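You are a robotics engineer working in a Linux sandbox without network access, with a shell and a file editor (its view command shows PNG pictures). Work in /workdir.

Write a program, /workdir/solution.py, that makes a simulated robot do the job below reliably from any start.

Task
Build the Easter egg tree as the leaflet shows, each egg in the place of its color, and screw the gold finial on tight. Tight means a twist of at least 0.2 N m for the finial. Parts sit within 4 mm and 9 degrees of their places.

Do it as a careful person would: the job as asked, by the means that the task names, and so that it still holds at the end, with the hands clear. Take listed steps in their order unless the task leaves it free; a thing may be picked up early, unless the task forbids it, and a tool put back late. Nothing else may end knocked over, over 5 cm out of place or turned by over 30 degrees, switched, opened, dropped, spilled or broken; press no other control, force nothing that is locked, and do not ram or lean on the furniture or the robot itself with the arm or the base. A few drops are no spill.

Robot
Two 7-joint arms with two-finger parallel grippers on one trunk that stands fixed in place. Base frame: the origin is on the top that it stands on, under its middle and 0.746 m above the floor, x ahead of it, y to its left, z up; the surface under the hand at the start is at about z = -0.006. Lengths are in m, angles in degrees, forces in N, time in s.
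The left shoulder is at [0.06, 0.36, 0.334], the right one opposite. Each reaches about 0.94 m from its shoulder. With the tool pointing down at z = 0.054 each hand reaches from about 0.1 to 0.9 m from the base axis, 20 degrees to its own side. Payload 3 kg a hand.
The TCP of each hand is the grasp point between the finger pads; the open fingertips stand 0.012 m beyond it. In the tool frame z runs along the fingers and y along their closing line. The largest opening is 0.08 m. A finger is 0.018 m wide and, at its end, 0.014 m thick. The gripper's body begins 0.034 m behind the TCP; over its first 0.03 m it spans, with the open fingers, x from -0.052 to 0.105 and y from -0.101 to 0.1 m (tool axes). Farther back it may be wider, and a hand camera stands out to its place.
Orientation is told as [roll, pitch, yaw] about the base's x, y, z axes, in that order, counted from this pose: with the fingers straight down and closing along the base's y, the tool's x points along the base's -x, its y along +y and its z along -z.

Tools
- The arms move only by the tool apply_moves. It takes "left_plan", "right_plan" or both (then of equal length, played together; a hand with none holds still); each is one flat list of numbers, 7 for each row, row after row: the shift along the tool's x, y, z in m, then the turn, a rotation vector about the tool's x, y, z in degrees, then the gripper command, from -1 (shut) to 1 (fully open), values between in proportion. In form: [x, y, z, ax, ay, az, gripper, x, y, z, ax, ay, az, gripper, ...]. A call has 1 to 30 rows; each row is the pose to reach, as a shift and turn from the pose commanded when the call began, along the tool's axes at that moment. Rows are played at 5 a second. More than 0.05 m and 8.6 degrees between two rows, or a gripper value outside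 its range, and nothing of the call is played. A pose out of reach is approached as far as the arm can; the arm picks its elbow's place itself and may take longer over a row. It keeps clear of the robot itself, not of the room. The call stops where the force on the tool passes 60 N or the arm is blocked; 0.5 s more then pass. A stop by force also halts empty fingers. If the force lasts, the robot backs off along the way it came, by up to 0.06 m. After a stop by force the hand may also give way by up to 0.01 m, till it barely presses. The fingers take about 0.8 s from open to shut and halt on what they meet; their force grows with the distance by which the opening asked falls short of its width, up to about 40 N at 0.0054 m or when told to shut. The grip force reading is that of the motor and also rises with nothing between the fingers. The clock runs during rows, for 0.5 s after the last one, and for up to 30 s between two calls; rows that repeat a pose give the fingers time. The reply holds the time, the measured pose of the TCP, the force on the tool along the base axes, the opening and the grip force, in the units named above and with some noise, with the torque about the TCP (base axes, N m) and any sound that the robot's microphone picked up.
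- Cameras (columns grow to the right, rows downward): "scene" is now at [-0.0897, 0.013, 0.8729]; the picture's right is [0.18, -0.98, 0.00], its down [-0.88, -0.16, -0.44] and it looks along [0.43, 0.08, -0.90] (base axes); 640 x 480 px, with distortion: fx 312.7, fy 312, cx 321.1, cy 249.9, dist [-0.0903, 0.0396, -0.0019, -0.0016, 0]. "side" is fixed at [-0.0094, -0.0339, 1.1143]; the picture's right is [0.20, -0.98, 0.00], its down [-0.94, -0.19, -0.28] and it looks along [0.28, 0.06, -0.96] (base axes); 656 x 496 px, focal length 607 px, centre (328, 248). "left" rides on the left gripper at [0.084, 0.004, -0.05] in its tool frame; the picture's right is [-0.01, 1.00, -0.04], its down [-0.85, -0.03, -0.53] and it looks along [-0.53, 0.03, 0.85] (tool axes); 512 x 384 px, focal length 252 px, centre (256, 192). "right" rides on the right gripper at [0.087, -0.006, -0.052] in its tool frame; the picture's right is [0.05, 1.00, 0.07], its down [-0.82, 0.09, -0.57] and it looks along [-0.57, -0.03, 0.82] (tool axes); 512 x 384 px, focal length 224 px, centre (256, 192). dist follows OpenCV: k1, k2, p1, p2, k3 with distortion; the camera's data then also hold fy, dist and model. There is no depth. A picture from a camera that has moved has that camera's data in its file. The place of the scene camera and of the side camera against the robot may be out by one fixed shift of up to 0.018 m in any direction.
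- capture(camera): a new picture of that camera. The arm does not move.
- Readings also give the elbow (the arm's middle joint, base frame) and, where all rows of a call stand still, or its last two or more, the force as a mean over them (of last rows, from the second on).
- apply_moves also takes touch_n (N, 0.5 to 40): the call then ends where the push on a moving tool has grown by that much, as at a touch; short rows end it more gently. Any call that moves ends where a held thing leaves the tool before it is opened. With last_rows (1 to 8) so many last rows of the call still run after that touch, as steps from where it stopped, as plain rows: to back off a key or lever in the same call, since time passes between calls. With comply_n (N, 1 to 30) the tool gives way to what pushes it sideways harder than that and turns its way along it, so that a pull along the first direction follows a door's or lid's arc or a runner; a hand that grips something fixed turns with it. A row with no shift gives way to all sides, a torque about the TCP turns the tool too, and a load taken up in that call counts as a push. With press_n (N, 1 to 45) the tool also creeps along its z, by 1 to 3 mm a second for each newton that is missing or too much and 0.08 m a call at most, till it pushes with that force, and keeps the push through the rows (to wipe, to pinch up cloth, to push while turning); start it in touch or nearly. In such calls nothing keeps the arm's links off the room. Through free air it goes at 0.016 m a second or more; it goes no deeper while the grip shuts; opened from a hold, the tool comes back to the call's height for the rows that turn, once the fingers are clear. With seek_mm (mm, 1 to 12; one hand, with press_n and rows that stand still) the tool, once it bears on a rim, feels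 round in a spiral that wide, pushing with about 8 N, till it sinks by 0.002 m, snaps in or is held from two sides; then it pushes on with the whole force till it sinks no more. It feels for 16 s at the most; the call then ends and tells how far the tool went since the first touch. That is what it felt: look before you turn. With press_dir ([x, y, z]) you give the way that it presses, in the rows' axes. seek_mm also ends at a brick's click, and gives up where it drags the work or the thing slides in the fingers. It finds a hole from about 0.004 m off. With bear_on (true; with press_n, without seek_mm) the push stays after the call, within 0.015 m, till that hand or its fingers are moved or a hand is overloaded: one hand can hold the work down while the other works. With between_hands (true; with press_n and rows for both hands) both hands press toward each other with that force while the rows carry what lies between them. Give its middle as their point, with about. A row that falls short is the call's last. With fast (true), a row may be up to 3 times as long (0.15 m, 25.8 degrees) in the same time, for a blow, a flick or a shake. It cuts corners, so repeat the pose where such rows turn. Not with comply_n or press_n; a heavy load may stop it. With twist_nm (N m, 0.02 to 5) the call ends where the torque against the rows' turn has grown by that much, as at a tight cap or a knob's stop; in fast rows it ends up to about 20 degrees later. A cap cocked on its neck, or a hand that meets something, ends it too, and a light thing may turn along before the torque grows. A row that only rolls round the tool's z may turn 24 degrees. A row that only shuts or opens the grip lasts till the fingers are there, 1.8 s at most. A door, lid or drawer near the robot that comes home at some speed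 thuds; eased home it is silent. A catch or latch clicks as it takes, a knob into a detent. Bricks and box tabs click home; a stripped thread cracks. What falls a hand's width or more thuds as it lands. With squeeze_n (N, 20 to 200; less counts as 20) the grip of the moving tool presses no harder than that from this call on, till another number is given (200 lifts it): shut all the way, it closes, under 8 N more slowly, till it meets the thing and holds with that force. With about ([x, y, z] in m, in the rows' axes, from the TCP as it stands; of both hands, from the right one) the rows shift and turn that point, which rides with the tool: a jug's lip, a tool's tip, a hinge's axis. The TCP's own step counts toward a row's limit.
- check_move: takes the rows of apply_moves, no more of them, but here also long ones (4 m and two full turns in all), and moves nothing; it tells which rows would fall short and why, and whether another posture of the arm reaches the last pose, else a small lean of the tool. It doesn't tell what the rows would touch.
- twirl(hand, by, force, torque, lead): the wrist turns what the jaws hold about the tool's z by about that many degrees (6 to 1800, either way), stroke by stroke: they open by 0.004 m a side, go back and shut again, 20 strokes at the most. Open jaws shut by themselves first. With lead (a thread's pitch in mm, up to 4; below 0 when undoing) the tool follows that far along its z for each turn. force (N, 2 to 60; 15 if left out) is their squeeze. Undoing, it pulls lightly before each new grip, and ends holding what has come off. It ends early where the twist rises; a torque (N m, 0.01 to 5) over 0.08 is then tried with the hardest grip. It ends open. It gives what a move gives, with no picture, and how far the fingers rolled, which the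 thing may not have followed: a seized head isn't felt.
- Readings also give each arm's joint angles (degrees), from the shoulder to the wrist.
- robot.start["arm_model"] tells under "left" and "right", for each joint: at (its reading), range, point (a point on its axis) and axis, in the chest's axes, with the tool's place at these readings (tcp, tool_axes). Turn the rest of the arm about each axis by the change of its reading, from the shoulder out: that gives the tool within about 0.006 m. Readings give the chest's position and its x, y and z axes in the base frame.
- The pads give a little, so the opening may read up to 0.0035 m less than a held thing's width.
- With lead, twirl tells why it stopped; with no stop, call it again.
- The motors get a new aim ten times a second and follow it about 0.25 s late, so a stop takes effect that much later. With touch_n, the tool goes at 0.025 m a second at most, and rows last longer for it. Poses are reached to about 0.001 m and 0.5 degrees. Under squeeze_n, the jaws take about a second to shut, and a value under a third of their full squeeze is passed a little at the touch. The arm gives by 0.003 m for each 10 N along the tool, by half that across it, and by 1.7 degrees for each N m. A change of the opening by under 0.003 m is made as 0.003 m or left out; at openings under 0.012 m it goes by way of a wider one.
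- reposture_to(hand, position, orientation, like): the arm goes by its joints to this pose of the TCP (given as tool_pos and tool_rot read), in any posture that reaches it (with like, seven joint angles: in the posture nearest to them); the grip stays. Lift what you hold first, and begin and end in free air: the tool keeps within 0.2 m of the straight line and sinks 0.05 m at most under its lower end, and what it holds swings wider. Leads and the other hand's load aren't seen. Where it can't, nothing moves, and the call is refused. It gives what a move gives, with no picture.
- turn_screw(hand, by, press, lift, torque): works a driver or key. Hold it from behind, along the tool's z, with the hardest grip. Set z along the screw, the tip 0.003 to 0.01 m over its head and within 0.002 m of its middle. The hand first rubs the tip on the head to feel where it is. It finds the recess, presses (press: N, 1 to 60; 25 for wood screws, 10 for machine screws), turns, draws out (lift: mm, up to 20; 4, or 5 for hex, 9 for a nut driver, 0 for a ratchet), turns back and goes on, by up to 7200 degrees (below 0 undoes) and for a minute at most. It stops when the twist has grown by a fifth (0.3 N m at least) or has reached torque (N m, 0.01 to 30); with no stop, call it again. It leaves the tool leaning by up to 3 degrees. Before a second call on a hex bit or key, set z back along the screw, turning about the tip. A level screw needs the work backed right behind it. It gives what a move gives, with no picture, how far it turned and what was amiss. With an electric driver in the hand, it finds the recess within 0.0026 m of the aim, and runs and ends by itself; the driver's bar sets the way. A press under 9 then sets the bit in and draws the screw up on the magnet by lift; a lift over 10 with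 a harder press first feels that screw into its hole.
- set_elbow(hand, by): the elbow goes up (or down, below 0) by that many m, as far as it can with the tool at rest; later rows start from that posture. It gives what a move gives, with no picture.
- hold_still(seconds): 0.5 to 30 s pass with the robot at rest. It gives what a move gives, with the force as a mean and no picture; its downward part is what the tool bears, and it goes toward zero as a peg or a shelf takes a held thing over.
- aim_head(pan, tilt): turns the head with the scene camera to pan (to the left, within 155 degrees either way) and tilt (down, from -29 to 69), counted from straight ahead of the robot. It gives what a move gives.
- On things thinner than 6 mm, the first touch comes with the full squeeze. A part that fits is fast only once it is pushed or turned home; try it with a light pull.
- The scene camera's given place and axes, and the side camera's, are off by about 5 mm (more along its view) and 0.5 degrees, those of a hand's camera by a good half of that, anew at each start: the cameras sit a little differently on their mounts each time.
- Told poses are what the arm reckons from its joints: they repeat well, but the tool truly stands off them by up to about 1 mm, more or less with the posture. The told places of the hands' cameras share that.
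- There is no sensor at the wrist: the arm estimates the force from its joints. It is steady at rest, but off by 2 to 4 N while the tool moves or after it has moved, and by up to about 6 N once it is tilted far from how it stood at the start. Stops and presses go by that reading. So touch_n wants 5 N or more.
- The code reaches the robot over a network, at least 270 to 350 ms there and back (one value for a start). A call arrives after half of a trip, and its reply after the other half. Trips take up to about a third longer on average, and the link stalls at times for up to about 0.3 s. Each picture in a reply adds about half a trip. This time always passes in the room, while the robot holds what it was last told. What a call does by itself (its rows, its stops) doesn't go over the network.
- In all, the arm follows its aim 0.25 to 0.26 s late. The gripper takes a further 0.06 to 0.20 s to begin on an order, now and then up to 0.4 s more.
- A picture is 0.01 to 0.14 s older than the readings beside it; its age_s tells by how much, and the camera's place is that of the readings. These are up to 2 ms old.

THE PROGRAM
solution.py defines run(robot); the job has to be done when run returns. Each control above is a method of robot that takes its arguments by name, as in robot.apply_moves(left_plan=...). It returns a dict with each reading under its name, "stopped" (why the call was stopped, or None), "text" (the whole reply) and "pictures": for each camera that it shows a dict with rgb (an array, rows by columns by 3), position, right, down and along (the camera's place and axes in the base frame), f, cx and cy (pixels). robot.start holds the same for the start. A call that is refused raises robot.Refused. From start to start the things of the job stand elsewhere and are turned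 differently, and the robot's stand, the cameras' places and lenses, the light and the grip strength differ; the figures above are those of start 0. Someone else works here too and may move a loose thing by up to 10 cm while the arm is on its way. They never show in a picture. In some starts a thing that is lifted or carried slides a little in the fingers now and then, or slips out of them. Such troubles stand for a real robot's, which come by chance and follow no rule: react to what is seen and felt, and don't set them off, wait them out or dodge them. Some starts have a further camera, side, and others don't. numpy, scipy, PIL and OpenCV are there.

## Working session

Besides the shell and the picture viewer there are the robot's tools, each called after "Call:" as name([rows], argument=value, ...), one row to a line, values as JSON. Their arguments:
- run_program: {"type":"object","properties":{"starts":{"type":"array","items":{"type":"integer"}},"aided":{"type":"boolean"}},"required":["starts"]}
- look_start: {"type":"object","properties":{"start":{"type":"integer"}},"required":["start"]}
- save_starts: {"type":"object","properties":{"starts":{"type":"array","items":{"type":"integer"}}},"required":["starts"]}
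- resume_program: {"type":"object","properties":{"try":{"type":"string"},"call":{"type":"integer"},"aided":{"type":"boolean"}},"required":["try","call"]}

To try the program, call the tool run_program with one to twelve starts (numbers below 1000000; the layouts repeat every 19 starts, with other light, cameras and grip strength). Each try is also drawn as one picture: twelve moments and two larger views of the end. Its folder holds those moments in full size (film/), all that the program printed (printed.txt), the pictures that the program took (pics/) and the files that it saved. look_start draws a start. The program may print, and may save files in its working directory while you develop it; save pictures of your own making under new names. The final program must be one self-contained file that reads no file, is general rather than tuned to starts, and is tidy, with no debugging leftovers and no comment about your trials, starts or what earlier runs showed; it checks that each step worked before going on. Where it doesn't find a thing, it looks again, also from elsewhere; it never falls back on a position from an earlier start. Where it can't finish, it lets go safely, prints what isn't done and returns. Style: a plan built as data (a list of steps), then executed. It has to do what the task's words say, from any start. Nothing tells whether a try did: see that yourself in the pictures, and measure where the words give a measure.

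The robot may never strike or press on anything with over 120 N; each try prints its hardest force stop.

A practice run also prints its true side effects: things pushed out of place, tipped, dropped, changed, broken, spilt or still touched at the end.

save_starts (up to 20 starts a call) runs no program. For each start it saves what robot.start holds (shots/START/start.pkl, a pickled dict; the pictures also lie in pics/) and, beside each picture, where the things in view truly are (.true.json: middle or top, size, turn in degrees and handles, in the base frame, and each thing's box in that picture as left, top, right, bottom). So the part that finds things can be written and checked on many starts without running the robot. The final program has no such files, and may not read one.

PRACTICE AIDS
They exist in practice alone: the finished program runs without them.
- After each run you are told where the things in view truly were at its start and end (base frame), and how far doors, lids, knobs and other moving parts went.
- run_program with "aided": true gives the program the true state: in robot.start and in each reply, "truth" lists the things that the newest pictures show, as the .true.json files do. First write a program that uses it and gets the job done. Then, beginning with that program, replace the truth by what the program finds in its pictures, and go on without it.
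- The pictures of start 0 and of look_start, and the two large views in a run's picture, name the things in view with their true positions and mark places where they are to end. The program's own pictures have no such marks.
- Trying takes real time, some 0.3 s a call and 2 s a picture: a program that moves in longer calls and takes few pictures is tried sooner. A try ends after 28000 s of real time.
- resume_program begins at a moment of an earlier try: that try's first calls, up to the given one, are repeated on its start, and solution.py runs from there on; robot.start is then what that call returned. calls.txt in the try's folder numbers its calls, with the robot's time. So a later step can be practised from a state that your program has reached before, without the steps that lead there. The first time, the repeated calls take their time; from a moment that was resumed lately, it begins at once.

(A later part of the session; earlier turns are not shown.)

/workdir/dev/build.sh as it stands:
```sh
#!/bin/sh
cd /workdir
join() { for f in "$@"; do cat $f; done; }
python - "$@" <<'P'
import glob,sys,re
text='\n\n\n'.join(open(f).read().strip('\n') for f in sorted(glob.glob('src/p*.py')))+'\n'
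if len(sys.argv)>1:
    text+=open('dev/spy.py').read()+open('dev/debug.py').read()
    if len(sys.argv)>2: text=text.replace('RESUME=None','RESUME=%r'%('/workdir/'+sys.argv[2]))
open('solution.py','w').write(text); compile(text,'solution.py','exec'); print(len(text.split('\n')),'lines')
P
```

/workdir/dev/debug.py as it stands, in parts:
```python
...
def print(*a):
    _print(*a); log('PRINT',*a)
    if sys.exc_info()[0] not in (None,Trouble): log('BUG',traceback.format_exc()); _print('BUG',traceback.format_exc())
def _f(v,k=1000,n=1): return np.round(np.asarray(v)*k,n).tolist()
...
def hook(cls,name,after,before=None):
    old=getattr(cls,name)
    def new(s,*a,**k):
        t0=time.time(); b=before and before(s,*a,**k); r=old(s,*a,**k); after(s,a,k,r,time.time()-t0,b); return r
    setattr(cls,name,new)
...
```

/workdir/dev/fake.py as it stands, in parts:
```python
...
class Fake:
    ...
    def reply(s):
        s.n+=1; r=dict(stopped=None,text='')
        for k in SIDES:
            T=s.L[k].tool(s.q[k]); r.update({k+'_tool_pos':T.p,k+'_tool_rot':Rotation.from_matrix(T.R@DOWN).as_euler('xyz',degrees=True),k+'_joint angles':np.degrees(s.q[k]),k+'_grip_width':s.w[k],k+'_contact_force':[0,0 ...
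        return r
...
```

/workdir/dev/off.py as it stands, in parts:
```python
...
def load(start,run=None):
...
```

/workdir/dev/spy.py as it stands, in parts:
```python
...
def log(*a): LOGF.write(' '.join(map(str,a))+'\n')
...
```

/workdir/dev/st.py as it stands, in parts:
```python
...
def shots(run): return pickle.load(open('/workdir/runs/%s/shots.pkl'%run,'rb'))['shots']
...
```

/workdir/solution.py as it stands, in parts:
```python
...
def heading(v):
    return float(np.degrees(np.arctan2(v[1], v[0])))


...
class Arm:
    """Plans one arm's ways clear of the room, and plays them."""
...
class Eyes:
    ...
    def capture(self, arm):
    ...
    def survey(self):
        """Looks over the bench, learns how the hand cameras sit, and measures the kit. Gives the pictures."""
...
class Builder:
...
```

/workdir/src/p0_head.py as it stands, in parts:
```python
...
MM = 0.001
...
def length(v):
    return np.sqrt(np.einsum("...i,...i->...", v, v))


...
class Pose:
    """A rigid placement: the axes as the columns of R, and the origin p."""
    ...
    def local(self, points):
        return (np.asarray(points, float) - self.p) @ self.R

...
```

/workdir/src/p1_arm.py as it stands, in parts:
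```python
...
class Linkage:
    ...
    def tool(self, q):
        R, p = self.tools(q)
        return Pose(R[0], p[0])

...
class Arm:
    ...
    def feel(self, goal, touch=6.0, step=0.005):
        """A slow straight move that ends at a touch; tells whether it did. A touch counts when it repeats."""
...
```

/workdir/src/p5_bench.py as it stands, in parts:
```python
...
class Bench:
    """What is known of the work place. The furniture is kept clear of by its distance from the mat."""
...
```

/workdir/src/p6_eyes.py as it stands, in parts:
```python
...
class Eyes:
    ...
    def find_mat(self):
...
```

```bash
cd /workdir && cmp solution.py dev/solution_v087.py && echo same; for r in runs/087_*; do echo $r: $(ls $r) "| pics" $(ls $r/pics 2>/dev/null | wc -l); done; cat runs/087_start235/printed.txt; head -90 runs/087_start235/calls.txt | cut -c1-260
```

```text
same
runs/087_start228: calls.txt film.png printed.txt solution.py | pics 0
runs/087_start230: calls.txt film.png printed.txt solution.py | pics 0
runs/087_start233: calls.txt film.png printed.txt solution.py | pics 0
runs/087_start235: calls.txt film.png printed.txt solution.py | pics 0
runs/087_start242: calls.txt film.png printed.txt solution.py | pics 0
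runs/087_start251: calls.txt film.png printed.txt solution.py | pics 0
Looking from elsewhere: the left arm did not arrive: stopped (left hand): the force on the tool passed its limit at 80 N (the readings are from after the stop); the commanded pose is now the measured one
Looking from elsewhere: the left arm did not arrive: stopped (left hand): the arm was blocked; the commanded pose is now the measured one
To clear the ground round the stand: the bead is not where it was.
The finial takes 0.54 N m.
The tree is built and its finial is tight.
1 0.2 s capture
2 2.6 s reposture_to
3 4.1 s reposture_to
4 6.2 s reposture_to
5 7.8 s reposture_to
6 10.4 s reposture_to
7 10.7 s capture
8 12.8 s reposture_to
9 13.1 s capture
10 15.1 s reposture_to
11 15.4 s capture
12 17.5 s reposture_to
13 17.8 s capture
14 20.4 s reposture_to
15 20.7 s capture
16 23.5 s reposture_to
17 23.8 s capture
18 25.7 s reposture_to
19 27.5 s reposture_to
20 27.8 s capture
21 29.9 s reposture_to
22 31.9 s reposture_to
23 32.2 s capture
24 34.6 s reposture_to
25 34.9 s capture
26 37.1 s reposture_to
27 37.4 s capture
28 39.9 s reposture_to
29 42.1 s reposture_to
30 42.4 s capture
31 44.8 s reposture_to
32 45.1 s capture
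33 48.3 s reposture_to
34 51.3 s reposture_to
35 51.6 s capture
36 53.9 s reposture_to
37 55.8 s reposture_to
38 58.3 s reposture_to
39 58.6 s capture
40 60.8 s reposture_to
41 61.1 s capture
42 63.2 s reposture_to
43 63.5 s capture
44 65.8 s reposture_to
45 66.1 s capture
46 68.6 s reposture_to
47 68.9 s capture
48 70.8 s reposture_to
49 71.1 s capture
50 74.8 s reposture_to
51 75.0 s capture
52 77.2 s reposture_to
53 79.1 s reposture_to
54 79.4 s capture
55 82.2 s reposture_to
56 83.7 s reposture_to
57 83.9 s capture
58 85.7 s reposture_to
59 86.0 s capture
60 88.5 s reposture_to
61 90.6 s reposture_to
62 90.9 s capture
63 92.9 s reposture_to
64 94.7 s reposture_to
65 95.1 s capture
66 97.9 s reposture_to
67 100.6 s reposture_to
68 100.9 s capture
69 125.9 s apply_moves
70 128.3 s reposture_to
71 129.7 s reposture_to
72 130.9 s reposture_to
73 131.2 s capture
74 134.3 s apply_moves
75 135.7 s apply_moves
76 136.0 s capture
77 138.2 s apply_moves
78 139.5 s reposture_to
79 140.9 s reposture_to
80 142.9 s reposture_to
81 143.2 s capture
82 146.0 s reposture_to
83 146.2 s capture
84 149.3 s reposture_to
85 149.6 s capture
86 152.8 s reposture_to
87 155.6 s reposture_to
88 155.9 s capture
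89 158.9 s reposture_to
90 159.2 s capture
```

```bash
cd /workdir && dev/build.sh debug && cat >> solution.py <<'E'

_arrive=Arm.arrive
def _arr(s,pose):
    if s.reply['stopped']:
        log('STOP',s.reply['text']); R=SPY[0]
        for cam in (s.side,s.other.side,'scene'): R.capture(camera=cam)
        R.aim_head(pan=25,tilt=30); R.capture(camera='scene')
    return _arrive(s,pose)
Arm.arrive=_arr
def _only(robot):
    B=Builder(robot); B.eyes.survey(); b=B.eyes.bench; log('mat',_f(b.mat.p),heading(b.mat.x),'sheet',_f(b.sheet.p),b.kit.scale)
_run=_only
hook(Eyes,'find_mat',lambda s,a,k,r,t,b:log('first mat',_f(s.bench.mat.p),heading(s.bench.mat.x)))
E
cat dev/fake.py | head -60; ls shots | tr '\n' ' '
```

```text
2668 lines
"""Kinematic dry run of the whole plan with an all-knowing finder."""
from dev.st import *
import json,builtins,traceback
START=pickle.load(open('/workdir/shots/0/start.pkl','rb'))
class Refused(Exception): pass
class Fake:
    Refused=Refused
    def __init__(s,start):
        s.start=start; s.L={k:Linkage(start,k) for k in SIDES}; s.q={k:np.radians(start[k+'_joint angles']) for k in SIDES}; s.w={k:0.08 for k in SIDES}; s.n=0; s.expect=0.03; s.short=0
    def reply(s):
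        s.n+=1; r=dict(stopped=None,text='')
        for k in SIDES:
            T=s.L[k].tool(s.q[k]); r.update({k+'_tool_pos':T.p,k+'_tool_rot':Rotation.from_matrix(T.R@DOWN).as_euler('xyz',degrees=True),k+'_joint angles':np.degrees(s.q[k]),k+'_grip_width':s.w[k],k+'_contact_force':[0,0,0],k+'_wrist_torque':[0,0,0]})
        return r
    def reposture_to(s,hand,position,orientation,like): s.q[hand]=np.radians(like); return s.reply()
    def apply_moves(s,**k):
        side='left' if 'left_plan' in k else 'right'; L=s.L[side]; T=L.tool(s.q[side])
        for row in np.reshape(k[side+'_plan'],(-1,7)):
            q,ok=L.follow(s.q[side][None],T.nudged(np.r_[row[:3],np.radians(row[3:6])]))
            if not ok[0] or L.slack(q)[0]<0: s.short+=1
            s.q[side]=q[0]; s.w[side]=(row[6]+1)*0.04 or s.expect
        return s.reply()
class Pic:
    def __init__(s,p): s.pose=p
class Oracle(Finder):
    def fit(s,thing,pictures,spread,guess=None,pivot=None): return Fit(thing.pose,0.8,None,100)
    def in_hand(s,*a): return True
    def check_neighbours(s,*a): pass
    def recognise(s,*a,**k): return Fit(s.goal.pose,0.8,None,100)
def layout(B,rng,kit,plan):
    bench=B.bench; mm=kit.mm; things=bench.things
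    slots=list(rng.permutation([-0.06,0.005,0.07,0.135])-0.008)
    robot=Obstacles(balls=[TRUNK]+[a.linkage.column for a in B.arms])
    for t in things:
        if t.kind=='branch': t.pose=bench.mat@Pose(turn(EZ,90+rng.uniform(-7,7)),(slots.pop(),0.246*kit.scale,17*mm)); t.state='loose'
    for t in things:
        if t.kind!='branch': scatter(B,rng,t,(-0.115,rng.uniform(-0.105,0.105)) if t.kind=='bead' else (-0.1,-0.2) if t.kind=='finial' else (rng.choice([0.023,0.102]),rng.uniform(-0.374,-0.182)),0.13 if rng.random()<0.75 else 0.45,1 if t.kind=='finial' else 0.2 if t.kind=='egg' else 0.03,True)
def scatter(B,rng,t,at,far,tip,local=False):
    bench=B.bench; robot=Obstacles(balls=[TRUNK]+[a.linkage.column for a in B.arms])
    if not local: at=bench.mat.local(at)[:2]
    for _ in range(500):
        xy=at+level(rng.uniform(0,360))[:2]*far*rng.random()**0.7
        if not(-0.27<xy[0]<0.22 and abs(xy[1])<0.46): continue
        p=bench.mat((*xy,0)); p[2]=bench.floor(p)
        R=turn(EZ,rng.uniform(0,360))@turn(EY,(100 if t.kind=='egg' else 90)*(rng.random()<tip)); pose=resting(t.shape,p,R).pose; b=placed(pose,t.shape.balls)
        if ((bench.furniture()+robot+Obstacles(balls=[bench.balls([t])])).gap(b[:,:3])-b[:,3]).min()>0.003 and (bench.ground().gap(b[:,:3])-b[:,3]).min()>-0.003: t.pose,t.state=pose,'loose'; return
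def dry(seed,verbose=False):
    rng=np.random.default_rng(seed); robot=Fake(START); B=Builder(robot); kit=Kit(rng.uniform(0.94,1.0))
    mat=Pose(turn(EZ,rng.uniform(*MATS[3])),[rng.uniform(*MATS[k]) for k in range(3)])
    bench=B.bench=B.eyes.bench=Bench(kit,mat); bench.surveyed=True; B.finder=B.eyes.finder=Oracle(bench,NO_BALLS)
    bench.sheet=bench.sheet.shifted(mat.R@(rng.uniform(-0.01,0.01),rng.uniform(-0.03,0.03),0))
    for a in B.arms: a.surroundings=bench.obstacles; robot.q[a.side]=a.rest; a.parked=True
    for a in B.arms: a.read(robot.reply()); a.aim=a.tool
    B.eyes.capture=lambda arm:Pic(arm.tool@arm.mount)
    col=lambda h:0.2*level(h)[:2]
    B.plan=make_plan(kit,[(0,[col(-150),col(-20)]),(90,[col(140),col(50)]),(0,[col(-20),col(-150)]),(90,[col(50),col(140)])])
    bench.things=list(dict.fromkeys(t for s in B.plan for t in s.parts)); layout(B,rng,kit,B.plan)
    B.planner=Planner(bench,B.arms); H=B.handler=Handler(B.eyes,B.planner); notes=[]; stats=dict(aside=0,worst=[])
    Screwing.tighten=lambda s,slack:True
    def confirm(step,pictures=(),old=B.confirm): step.thing.pose=B.place(step); return old(step,pictures)
0 1 10 11 12 13 14 15 16 17 18 2 3 4 5 6 7 8 9 
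```

Call:
run_program(starts=[235], aided=true)

```text
start 235: the program ran to its end; ended at 104 s after 72 calls; force stops 0; side effects: none; picture: runs/088_start235/film.png
truly, at the start (base frame, m): longest branch middle [0.361, 0.234, 0.024], turned 88.0 degrees; spacer bead middle [0.169, 0.045, 0.009], turned 69.0 degrees; pink peg egg middle [0.403, -0.26, 0.023], turned 175.0 degrees; blue peg egg middle [0.364, -0.431, 0.016], turned 125.0 degrees; long branch middle [0.472, 0.226, 0.024], turned 103.0 degrees; spacer bead middle [0.209, -0.156, 0.016], turned 91.0 degrees; yellow peg egg middle [0.334, -0.263, 0.023], turned -133.0 degrees; green peg egg middle [0.469, -0.43, 0.016], turned -2.0 degrees; short branch middle [0.277, 0.227, 0.02], turned -67.0 degrees; spacer bead middle [0.267, -0.121, 0.016], turned -73.0 degrees; blue peg egg middle [0.22, 0.139, 0.024], turned -104.0 degrees; pink peg egg middle [0.426, -0.372, 0.024], turned -126.0 degrees; shortest branch middle [0.412, 0.218, 0.024], turned 86.0 degrees; spacer bead middle [0.348, -0.123, 0.016], turned 38.0 degrees; green peg egg middle [0.355, -0.315, 0.023], turned -6.0 degrees; yellow peg egg middle [0.344, -0.204, 0.023], turned 55.0 degrees
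truly, at the end (base frame, m): longest branch middle [0.361, 0.234, 0.024], turned 88.0 degrees; spacer bead middle [0.169, 0.045, 0.009], turned 69.0 degrees; pink peg egg middle [0.403, -0.26, 0.023], turned 175.0 degrees; blue peg egg middle [0.364, -0.431, 0.016], turned 125.0 degrees; long branch middle [0.472, 0.226, 0.024], turned 103.0 degrees; spacer bead middle [0.209, -0.156, 0.016], turned 91.0 degrees; yellow peg egg middle [0.334, -0.263, 0.023], turned -133.0 degrees; green peg egg middle [0.469, -0.43, 0.016], turned -2.0 degrees; short branch middle [0.277, 0.227, 0.02], turned -67.0 degrees; spacer bead middle [0.267, -0.121, 0.016], turned -73.0 degrees; blue peg egg middle [0.22, 0.139, 0.024], turned -104.0 degrees; pink peg egg middle [0.426, -0.372, 0.024], turned -126.0 degrees; shortest branch middle [0.412, 0.218, 0.024], turned 86.0 degrees; spacer bead middle [0.348, -0.123, 0.016], turned 38.0 degrees; green peg egg middle [0.355, -0.315, 0.023], turned -6.0 degrees; yellow peg egg middle [0.344, -0.204, 0.023], turned 55.0 degrees
Looking from elsewhere: the left arm did not arrive: stopped (left hand): the arm was blocked; the commanded pose is now the measured one
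wall 69 robot 62 calls 72 rss 255
```

```bash
cd /workdir && cp solution.py /tmp/survey_only.py; cp dev/solution_v087.py solution.py; grep -v "capture" runs/088_start235/log.txt | cut -c1-230; ls runs/088_start235/pics | grep png | tr '\n' ' '
```

```text
first mat [345.5, 1.9, 0.0] -4.9999999999949996
WANTED [ -8. -30.   0. 148.   0.  62.   0.]
2 2.6 repos l [0.6344, 0.1933, 0.3662] [0.8, 0.3, 0.3] F [-1.8, -1.7, 0.2] -0.08 w 0.08 [14, 8, 3, 104, -1, 69, 17] ['the left wrist leant on something, up to 48 N', 'stopped (left hand): the arm was blocked; the commanded pose is
STOP t: 2.6
left_tool_pos: [0.6344, 0.1933, 0.3662]
left_tool_rot: [0.8, 0.3, 0.3]
left_contact_force: [-1.8, -1.7, 0.2]
left_wrist_torque: [0.22, -0.31, -0.08]
left_grip_width: 0.08
left_grasp_force: 0.0
left_joint angles: [13.9, 7.7, 2.6, 103.5, -1.1, 69.2, 17.2]
left_elbow: [0.179, 0.3268, 0.6358]
right_tool_pos: [0.5265, -0.3566, 0.3474]
right_tool_rot: [0.0, 0.0, -0.1]
right_contact_force: [-0.5, -0.5, -0.4]
right_wrist_torque: [-0.11, 0.01, 0.04]
right_grip_width: 0.08
right_grasp_force: 0.1
right_joint angles: [0.4, -14.6, 0.0, 132.4, 0.0, 62.2, 0.5]
right_elbow: [0.06, -0.36, 0.6609]
the left wrist leant on something, up to 48 N
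chest position: [-0.0, -0.0001, 0.3341]
chest axes: [[1.0, 0.0001, 0.0], [-0.0001, 1.0, 0.0001], [0.0, -0.0001, 1.0]]
head pan, tilt: [-0.5, 64.3]
stops so far: 1
stopped (left hand): the arm was blocked; the commanded pose is now the measured one
6 5.5 aim_h r [0.5267, -0.3567, 0.3474] [0.0, 0.0, -0.1] F [-0.3, -0.3, -0.5] 0.04 w 0.08  ['the left wrist leant on something, up to 7 N']
PRINT Looking from elsewhere: the left arm did not arrive: stopped (left hand): the arm was blocked; the commanded pose is now the measured one
8 8.2 repos l [0.5073, 0.2642, 0.3317] [0.9, 0.0, 2.1] F [-0.4, -0.9, 0.6] -0.13 w 0.08 [12, -15, 1, 135, -1, 60, 15] 
9 9.8 repos l [0.4353, 0.4128, 0.3348] [-0.4, 0.0, 8.0] F [0.0, -1.5, -0.3] -0.07 w 0.08 [-8, -30, 0, 148, 0, 62, 0] 
10 12.0 repos r [0.1941, -0.0657, 0.2106] [0.0, 32.5, 0.0] F [0.7, -0.4, 0.1] 0.03 w 0.08 [44, -16, 9, 155, 31, 66, 33] 
12 14.2 repos r [0.2495, -0.2096, 0.2106] [0.2, 32.8, 20.2] F [-1.0, 1.0, -0.3] 0.2 w 0.08 [33, -23, 0, 160, 7, 75, 9] 
14 16.5 repos r [0.2862, -0.3951, 0.2104] [0.2, 32.5, 0.0] F [0.7, 1.5, 1.0] 0.18 w 0.08 [6, -25, -12, 162, -8, 76, 0] 
16 18.9 repos r [0.4074, -0.4162, 0.2308] [-0.1, 2.9, -0.2] F [-2.9, -0.3, -0.7] 0.05 w 0.08 [-1, -25, -8, 160, -5, 48, -5] 
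18 21.7 repos r [0.4594, -0.2708, 0.2306] [-0.1, 2.8, -0.2] F [-0.6, -0.8, 0.9] 0.03 w 0.08 [13, -14, 0, 150, 1, 47, 12] 
20 24.8 repos r [0.3933, -0.1144, 0.2304] [-0.1, 2.8, -0.2] F [-0.2, -1.4, -0.1] -0.12 w 0.08 [31, -13, 5, 149, 4, 46, 34] 
22 27.0 repos r [0.4871, -0.0066, 0.272] [-6.5, -7.8, -17.5] F [-3.1, -1.5, 0.1] 0.12 w 0.08 [32, 6, 11, 120, -13, 56, 68] 
23 28.8 repos r [0.5613, 0.0985, 0.2968] [0.1, -25.3, -40.2] F [-2.1, -2.2, -0.5] 0.1 w 0.08 [48, 24, 0, 92, -28, 66, 101] 
25 31.2 repos r [0.5081, 0.0786, 0.3233] [-23.1, -18.8, 10.1] F [-2.3, -1.6, 1.4] 0.22 w 0.08 [47, 16, 6, 101, -33, 70, 60] 
26 33.1 repos r [0.4579, 0.0528, 0.3479] [-35.1, 3.1, 51.5] F [-1.1, -1.7, 0.1] 0.23 w 0.08 [47, 7, 10, 110, -38, 74, 19] 
28 36.6 repos r [0.5297, -0.1102, 0.1907] [0.1, -17.3, 5.1] F [-1.3, 0.4, 0.6] 0.13 w 0.08 [29, 5, -2, 141, -20, 19, 40] 
30 39.2 repos r [0.5555, -0.0876, 0.28] [0.0, -32.3, 29.8] F [-0.6, -0.1, -0.8] -0.18 w 0.08 [27, -2, 2, 142, 3, 7, -4] 
32 41.9 repos r [0.5198, -0.0692, 0.306] [26.4, -22.6, -22.2] F [1.1, -0.4, 0.8] 0.27 w 0.08 [25, -8, 7, 146, -2, 8, 52] 
33 44.3 repos r [0.4837, -0.0566, 0.327] [36.3, 1.8, -62.2] F [-1.3, 1.2, 1.3] 0.04 w 0.08 [27, -14, 8, 150, -8, 8, 106] 
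35 47.0 repos r [0.3346, -0.0032, 0.2529] [-0.2, -37.5, 15.4] F [-0.9, 0.0, 1.3] 0.03 w 0.08 [32, -18, 21, 156, -60, 18, 92] 
37 50.4 repos r [0.3382, 0.0137, 0.2758] [5.1, -27.8, 41.6] F [-1.8, 0.7, -1.2] -0.05 w 0.08 [47, -18, 8, 158, 6, 11, 6] 
38 53.5 repos r [0.3524, -0.0364, 0.2528] [0.1, -37.6, 64.9] F [-0.5, 2.1, 1.2] 0.06 w 0.08 [63, -18, -6, 160, 74, 3, -82] 
40 56.0 repos r [0.4265, -0.1058, 0.3082] [16.9, -25.7, 39.9] F [-0.2, 4.2, 0.3] -0.01 w 0.08 [35, -24, -4, 154, 37, 32, -41] 
41 57.9 repos r [0.4369, -0.3209, 0.3345] [0.1, -0.2, 6.0] F [-0.6, 1.6, 0.3] -0.03 w 0.08 [5, -30, 1, 148, 1, 62, -1] 
42 60.4 repos l [0.1586, 0.11, 0.2159] [0.0, 22.1, -40.0] F [-0.3, -0.2, 1.3] 0.0 w 0.08 [44, -29, 20, 162, 18, 68, 10] 
44 62.9 repos l [0.305, 0.3036, 0.1981] [-0.3, 37.3, -0.2] F [-1.6, -0.8, 1.0] 0.23 w 0.08 [14, -15, -5, 156, 5, 76, 7] 
46 65.2 repos l [0.304, 0.4496, 0.2166] [0.2, 22.4, 0.1] F [-1.3, -0.9, 0.6] -0.11 w 0.08 [3, -30, -20, 163, -16, 69, -4] 
48 68.4 repos l [0.4842, 0.4286, 0.2189] [0.0, 7.4, 0.0] F [-0.4, -0.1, 0.7] -0.03 w 0.08 [2, -7, -10, 143, -3, 51, -7] 
50 70.6 repos l [0.5118, 0.2755, 0.2195] [0.1, 7.3, -0.1] F [-0.5, -0.6, 0.1] 0.19 w 0.08 [10, -2, 0, 138, 2, 52, 9] 
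52 73.5 repos l [0.42, 0.1341, 0.2194] [0.0, 7.3, 0.0] F [-0.2, 0.1, 0.2] 0.03 w 0.08 [27, -8, 4, 145, 6, 50, 27] 
54 77.5 repos l [0.5715, 0.0968, 0.2894] [0.2, -20.6, -40.0] F [-2.0, -0.5, 0.9] -0.02 w 0.08 [-23, 0, 50, 132, 10, 28, -21] 
56 79.9 repos l [0.5209, 0.0742, 0.3101] [-20.1, -18.0, 7.7] F [-2.1, 1.8, -1.1] 0.22 w 0.08 [8, -9, 24, 141, 21, 22, 20] 
57 81.8 repos l [0.4674, 0.0608, 0.3374] [-34.5, 8.6, 48.6] F [-2.0, 0.3, 0.3] 0.06 w 0.08 [37, -18, 0, 149, 33, 17, 60] 
59 85.0 repos l [0.5981, -0.1055, 0.2814] [0.2, -12.6, 5.1] F [-1.3, 0.2, 1.4] 0.03 w 0.08 [45, 27, -2, 91, -10, 54, 53] 
60 86.4 repos l [0.5381, -0.1056, 0.1816] [0.1, -12.8, 4.8] F [-1.0, 0.3, -1.3] 0.01 w 0.08 [48, 27, -3, 106, -14, 39, 61] 
62 88.4 repos l [0.5764, -0.0706, 0.2811] [-0.2, -19.8, 30.2] F [-1.0, -0.9, 0.6] -0.12 w 0.08 [44, 22, 0, 99, -23, 56, 87] 
64 91.3 repos l [0.372, 0.0987, 0.3412] [0.1, -0.1, 7.1] F [-0.2, 0.0, -0.2] -0.01 w 0.08 [39, -25, 1, 143, 0, 62, 47] 
65 93.4 repos l [0.5072, -0.0421, 0.3732] [25.6, 3.5, -50.3] F [-0.6, -0.4, 1.2] -0.06 w 0.08 [43, 9, 7, 102, -28, 74, 8] 
67 95.7 repos l [0.4665, -0.0183, 0.317] [22.3, -21.0, -40.9] F [-0.9, -1.1, 0.5] 0.1 w 0.08 [41, -4, 6, 131, -38, 41, 37] 
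68 97.5 repos l [0.3539, 0.0242, 0.2475] [0.0, -32.8, -25.1] F [-1.3, -1.7, 0.5] 0.29 w 0.08 [30, -17, 15, 160, -48, 9, 66] 
70 100.6 repos l [0.3851, 0.0298, 0.2596] [2.2, -25.5, -49.3] F [-0.8, 0.1, 0.9] -0.16 w 0.08 [39, -16, 7, 158, 4, 12, -6] 
71 103.3 repos l [0.3823, 0.0335, 0.2475] [-0.2, -32.9, -74.9] F [-2.7, 1.5, 1.5] 0.43 w 0.08 [50, -14, -2, 155, 58, 17, -80] 
    fit stand sup 0.69 n 3011 d [0.2, 0.3, 1.3] 0.0
mat [336.5, -11.6, 2.1] -4.258265064335731 sheet [519.9, -13.4, 0.6] 0.9524342739661626
PRINT wall 69 robot 62 calls 72 rss 255
000_left.png 000_right.png 000_scene.png 000_side.png 001_scene.png 003_left.png 004_right.png 005_scene.png 007_scene.png 012_right.png 014_right.png 016_right.png 019_right.png 021_right.png 024_right.png 027_right.png 031_right.png 034_right.png 036_right.png 040_right.png 043_right.png 047_right.png 052_left.png 054_left.png 056_left.png 059_left.png 062_left.png 064_left.png 067_left.png 070_left.png 074_left.png 076_left.png 080_left.png 084_left.png 088_left.png 
```

View /workdir/runs/088_start235/pics/007_scene.png

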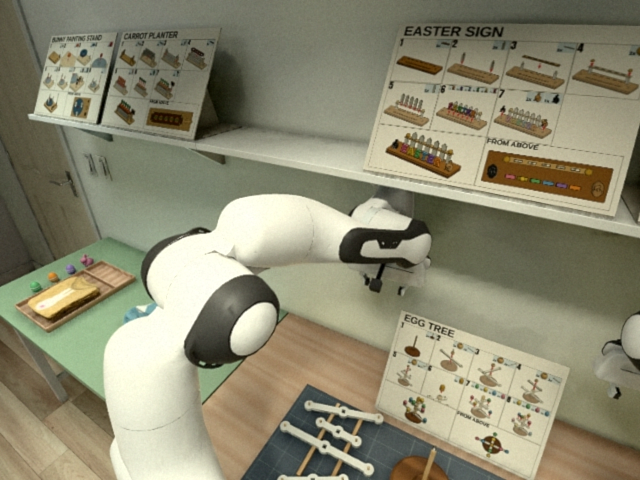

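View /workdir/runs/088_start235/film.png

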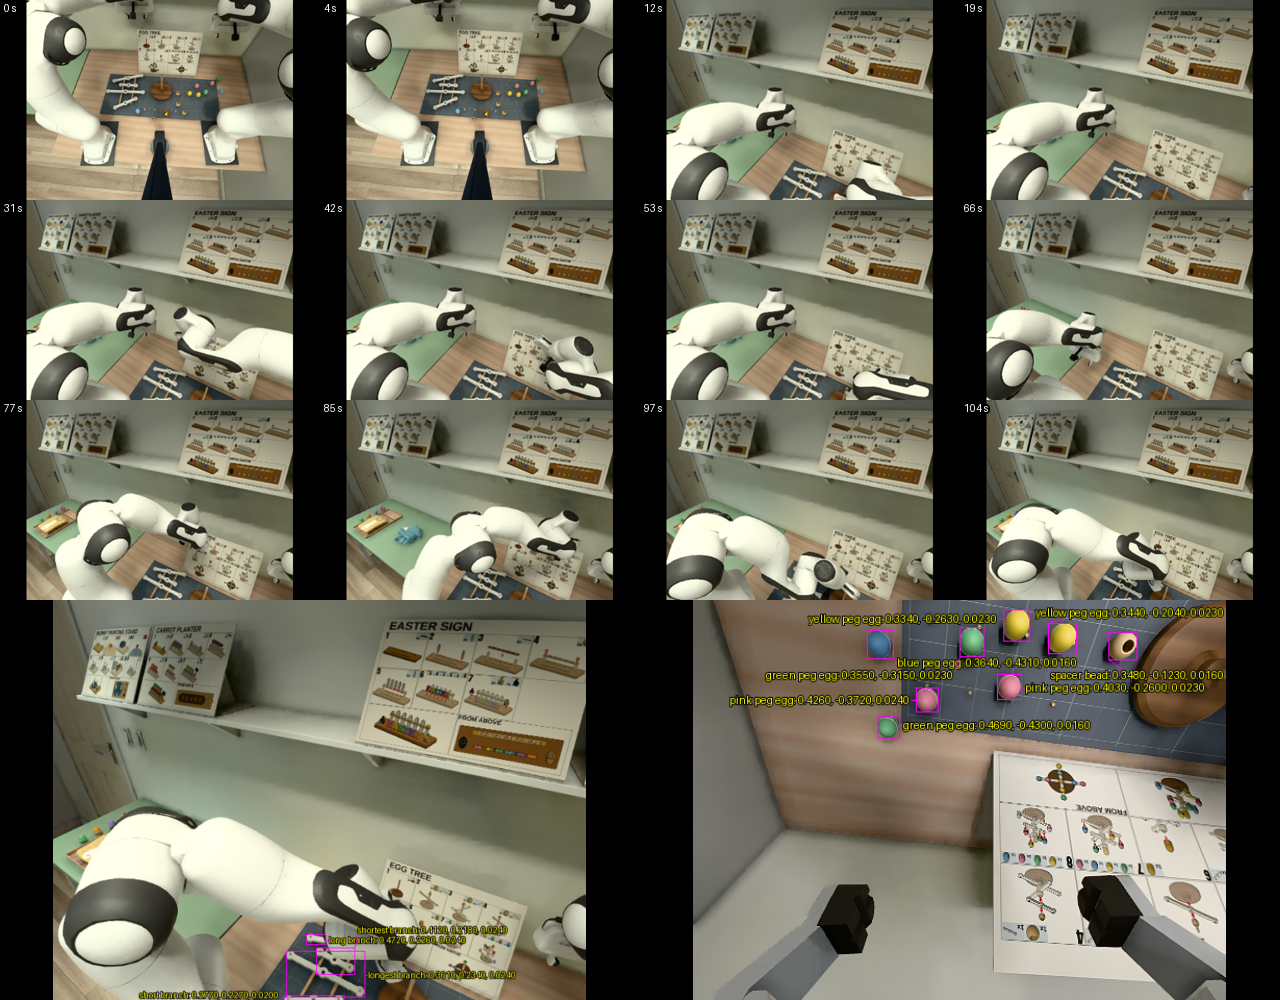

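```bash
cd /workdir && cat dev/st.py; python - <<'E'
import pickle,numpy as np,glob
s=pickle.load(open('runs/088_start235/shots.pkl','rb'))['start']; print(s['text'][:900])
for k in range(19):
    s=pickle.load(open('shots/%d/start.pkl'%k,'rb')); print(k,s['left_tool_pos'],s['left_contact_force'],s['right_tool_pos'],s['right_contact_force'])
E
```

```text
"""load a saved Builder state offline"""
import pickle,time,glob,sys,os
for f in sorted(glob.glob('/workdir/src/p*.py')): exec(compile(open(f).read(),f,'exec'))
np.set_printoptions(suppress=True,linewidth=200,precision=3)
def load_state(path):
    class U(pickle.Unpickler):
        def persistent_load(s,n): return None if "<" in n else eval(n,globals())
    B=U(open('/workdir/runs/'+path,'rb')).load()
    for a in B.arms: a.failures=getattr(a,"failures",[]); a.bite=getattr(a,"bite",a.width)
    return B
def shots(run): return pickle.load(open('/workdir/runs/%s/shots.pkl'%run,'rb'))['shots']
class Rb: pass
def shot(B,s):
    rb=Rb(); B.eyes.robot=rb; rb.capture=lambda camera:{'pictures':{camera:s['data']}}
    a=B.arms[SIDES.index(s['cam'])]; a.width=s['width']; p=B.eyes.capture(a); p.truth=s['truth']; p.tool=a.tool; return p
t: 0.0
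left_tool_pos: [0.6642, 0.1297, 0.3595]
left_tool_rot: [0.0, 0.0, -0.1]
left_contact_force: [0.0, 0.0, 0.0]
left_wrist_torque: [0.0, 0.0, 0.0]
left_grip_width: 0.08
left_grasp_force: 0.1
left_joint angles: [17.1, 16.5, 4.3, 92.6, -1.3, 71.0, 21.6]
left_elbow: [0.2191, 0.305, 0.614]
right_tool_pos: [0.5265, -0.3566, 0.3475]
right_tool_rot: [0.0, 0.0, -0.1]
right_contact_force: [0.0, 0.0, 0.0]
right_wrist_torque: [0.0, 0.0, 0.0]
right_grip_width: 0.08
right_grasp_force: 0.0
right_joint angles: [0.4, -14.5, 0.0, 132.3, 0.0, 62.2, 0.5]
right_elbow: [0.06, -0.36, 0.6609]
chest position: [-0.0, -0.0001, 0.3341]
chest axes: [[1.0, -0.0003, 0.0], [0.0003, 1.0, 0.0], [0.0, 0.0, 1.0]]
head pan, tilt: [-0.5, 64.3]
0 [0.6006, 0.3519, 0.2934] [0.0, 0.0, 0.0] [0.5773, -0.1589, 0.2931] [0.0, 0.0, 0.0]
1 [0.4781, 0.3953, 0.2998] [0.0, 0.0, 0.0] [0.6106, -0.1381, 0.3212] [0.0, 0.0, 0.0]
2 [0.4689, 0.2589, 0.3466] [0.0, 0.0, 0.0] [0.5478, -0.1339, 0.3077] [0.0, 0.0, 0.0]
3 [0.5496, 0.4018, 0.3028] [0.0, 0.0, 0.0] [0.6014, -0.0489, 0.3538] [0.0, 0.0, 0.0]
4 [0.5972, 0.3349, 0.3524] [0.0, 0.0, 0.0] [0.6131, -0.2149, 0.2613] [0.0, 0.0, 0.0]
5 [0.5235, 0.1946, 0.3358] [0.0, 0.0, 0.0] [0.6143, -0.2601, 0.3577] [0.0, 0.0, 0.0]
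6 [0.6457, 0.2094, 0.3342] [0.0, 0.0, 0.0] [0.4792, -0.2347, 0.3513] [0.0, 0.0, 0.0]
7 [0.5713, 0.0549, 0.3401] [0.0, 0.0, 0.0] [0.4755, -0.3934, 0.3167] [0.0, 0.0, 0.0]
8 [0.6199, 0.2639, 0.2491] [0.0, 0.0, 0.0] [0.5876, -0.2009, 0.2847] [0.0, 0.0, 0.0]
9 [0.6042, 0.2787, 0.3621] [0.0, 0.0, 0.0] [0.6198, -0.1986, 0.3356] [0.0, 0.0, 0.0]
10 [0.5548, 0.0749, 0.2723] [0.0, 0.0, 0.0] [0.5333, -0.2915, 0.2637] [0.0, 0.0, 0.0]
11 [0.4459, 0.4267, 0.3553] [0.0, 0.0, 0.0] [0.4841, -0.0318, 0.3466] [0.0, 0.0, 0.0]
12 [0.5473, 0.2686, 0.299] [0.0, 0.0, 0.0] [0.5728, -0.2221, 0.3511] [0.0, 0.0, 0.0]
13 [0.5868, 0.2948, 0.3588] [0.0, 0.0, 0.0] [0.5927, -0.2099, 0.2858] [0.0, 0.0, 0.0]
14 [0.6135, 0.2409, 0.3045] [0.0, 0.0, 0.0] [0.5944, -0.1807, 0.3557] [0.0, 0.0, 0.0]
15 [0.5596, 0.2978, 0.3475] [0.0, 0.0, 0.0] [0.6118, -0.2129, 0.3529] [0.0, 0.0, 0.0]
16 [0.4851, 0.0085, 0.3454] [0.0, 0.0, 0.0] [0.4951, -0.3601, 0.3089] [0.0, 0.0, 0.0]
17 [0.6427, 0.0837, 0.2805] [0.0, 0.0, 0.0] [0.5224, -0.442, 0.2536] [0.0, 0.0, 0.0]
18 [0.543, 0.1343, 0.2871] [0.0, 0.0, 0.0] [0.57, -0.2995, 0.3221] [0.0, 0.0, 0.0]
```

```bash
cd /workdir && grep -c "leant" runs/*/log.txt | grep -v ":0"; grep -H "leant" runs/*/log.txt | cut -c1-250 | tail -20; ls runs/*/log.txt | wc -l
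cat > dev/e_tmp.py <<'E'
from dev.ed import sub
sub('''    def sheet_pictures(self, arm):''','''    def back_out(self, arm):
        """A hand may begin close under the wall shelf or beside its brackets, so it feels its way down and straight out."""
        mat = self.bench.mat
        clear = mat(np.minimum(mat.local(arm.tool.p), Bench.OPEN_AIR))
        if length(clear - arm.tool.p) > 5 * MM:
            arm.feel(Pose(arm.tool.R, clear), touch=10, step=0.01)

    def sheet_pictures(self, arm):''')
sub('''        self.find_mat()
        bench, pictures''','''        self.find_mat()
        for arm in self.arms:
            self.back_out(arm)
        bench, pictures''')
sub('''    TABLE = np.array([(-0.44, -0.61), (0.395, 0.62)])
''','''    TABLE = np.array([(-0.44, -0.61), (0.395, 0.62)])
    OPEN_AIR = np.array([0.15, np.inf, 0.3])  # up to here an upright hand is well clear of the far wall and its shelf
''')
E
python -m dev.e_tmp && dev/build.sh; grep -n "^MATS" dev/fake.py
```

```text
runs/088_start235/log.txt:3
runs/088_start235/log.txt:2 2.6 repos l [0.6344, 0.1933, 0.3662] [0.8, 0.3, 0.3] F [-1.8, -1.7, 0.2] -0.08 w 0.08 [14, 8, 3, 104, -1, 69, 17] ['the left wrist leant on something, up to 48 N', 'stopped (left hand): the arm was blocked; the commanded p
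runs/088_start235/log.txt:the left wrist leant on something, up to 48 N
runs/088_start235/log.txt:6 5.5 aim_h r [0.5267, -0.3567, 0.3474] [0.0, 0.0, -0.1] F [-0.3, -0.3, -0.5] 0.04 w 0.08  ['the left wrist leant on something, up to 7 N']
54
2547 lines
93:MATS=[(0.32,0.40),(-0.02,0.11),(-0.008,0.012),(-8,8)]
```

Call:
save_starts(starts=[300,301,302,303,304,305,306,307,308,309,310,311,312,313,314,315,316,317,318,319])

```text
shots/300: start.pkl, pics/000_scene.true.json, pics/000_right.true.json, pics/000_left.true.json, pics/000_side.true.json
shots/301: start.pkl, pics/000_scene.true.json, pics/000_right.true.json, pics/000_left.true.json, pics/000_side.true.json
shots/302: start.pkl, pics/000_scene.true.json, pics/000_right.true.json, pics/000_left.true.json, pics/000_side.true.json
shots/303: start.pkl, pics/000_scene.true.json, pics/000_right.true.json, pics/000_left.true.json, pics/000_side.true.json
shots/304: start.pkl, pics/000_scene.true.json, pics/000_right.true.json, pics/000_left.true.json, pics/000_side.true.json
shots/305: start.pkl, pics/000_scene.true.json, pics/000_right.true.json, pics/000_left.true.json, pics/000_side.true.json
shots/306: start.pkl, pics/000_scene.true.json, pics/000_right.true.json, pics/000_left.true.json, pics/000_side.true.json
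shots/307: start.pkl, pics/000_scene.true.json, pics/000_right.true.json, pics/000_left.true.json, pics/000_side.true.json
shots/308: start.pkl, pics/000_scene.true.json, pics/000_right.true.json, pics/000_left.true.json, pics/000_side.true.json
shots/309: start.pkl, pics/000_scene.true.json, pics/000_right.true.json, pics/000_left.true.json, pics/000_side.true.json
shots/310: start.pkl, pics/000_scene.true.json, pics/000_right.true.json, pics/000_left.true.json, pics/000_side.true.json
shots/311: start.pkl, pics/000_scene.true.json, pics/000_right.true.json, pics/000_left.true.json, pics/000_side.true.json
shots/312: start.pkl, pics/000_scene.true.json, pics/000_right.true.json, pics/000_left.true.json, pics/000_side.true.json
shots/313: start.pkl, pics/000_scene.true.json, pics/000_right.true.json, pics/000_left.true.json, pics/000_side.true.json
shots/314: start.pkl, pics/000_scene.true.json, pics/000_right.true.json, pics/000_left.true.json, pics/000_side.true.json
shots/315: start.pkl, pics/000_scene.true.json, pics/000_right.true.json, pics/000_left.true.json, pics/000_side.true.json
shots/316: start.pkl, pics/000_scene.true.json, pics/000_right.true.json, pics/000_left.true.json, pics/000_side.true.json
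shots/317: start.pkl, pics/000_scene.true.json, pics/000_right.true.json, pics/000_left.true.json, pics/000_side.true.json
shots/318: start.pkl, pics/000_scene.true.json, pics/000_right.true.json, pics/000_left.true.json, pics/000_side.true.json
shots/319: start.pkl, pics/000_scene.true.json, pics/000_right.true.json, pics/000_left.true.json, pics/000_side.true.json
```

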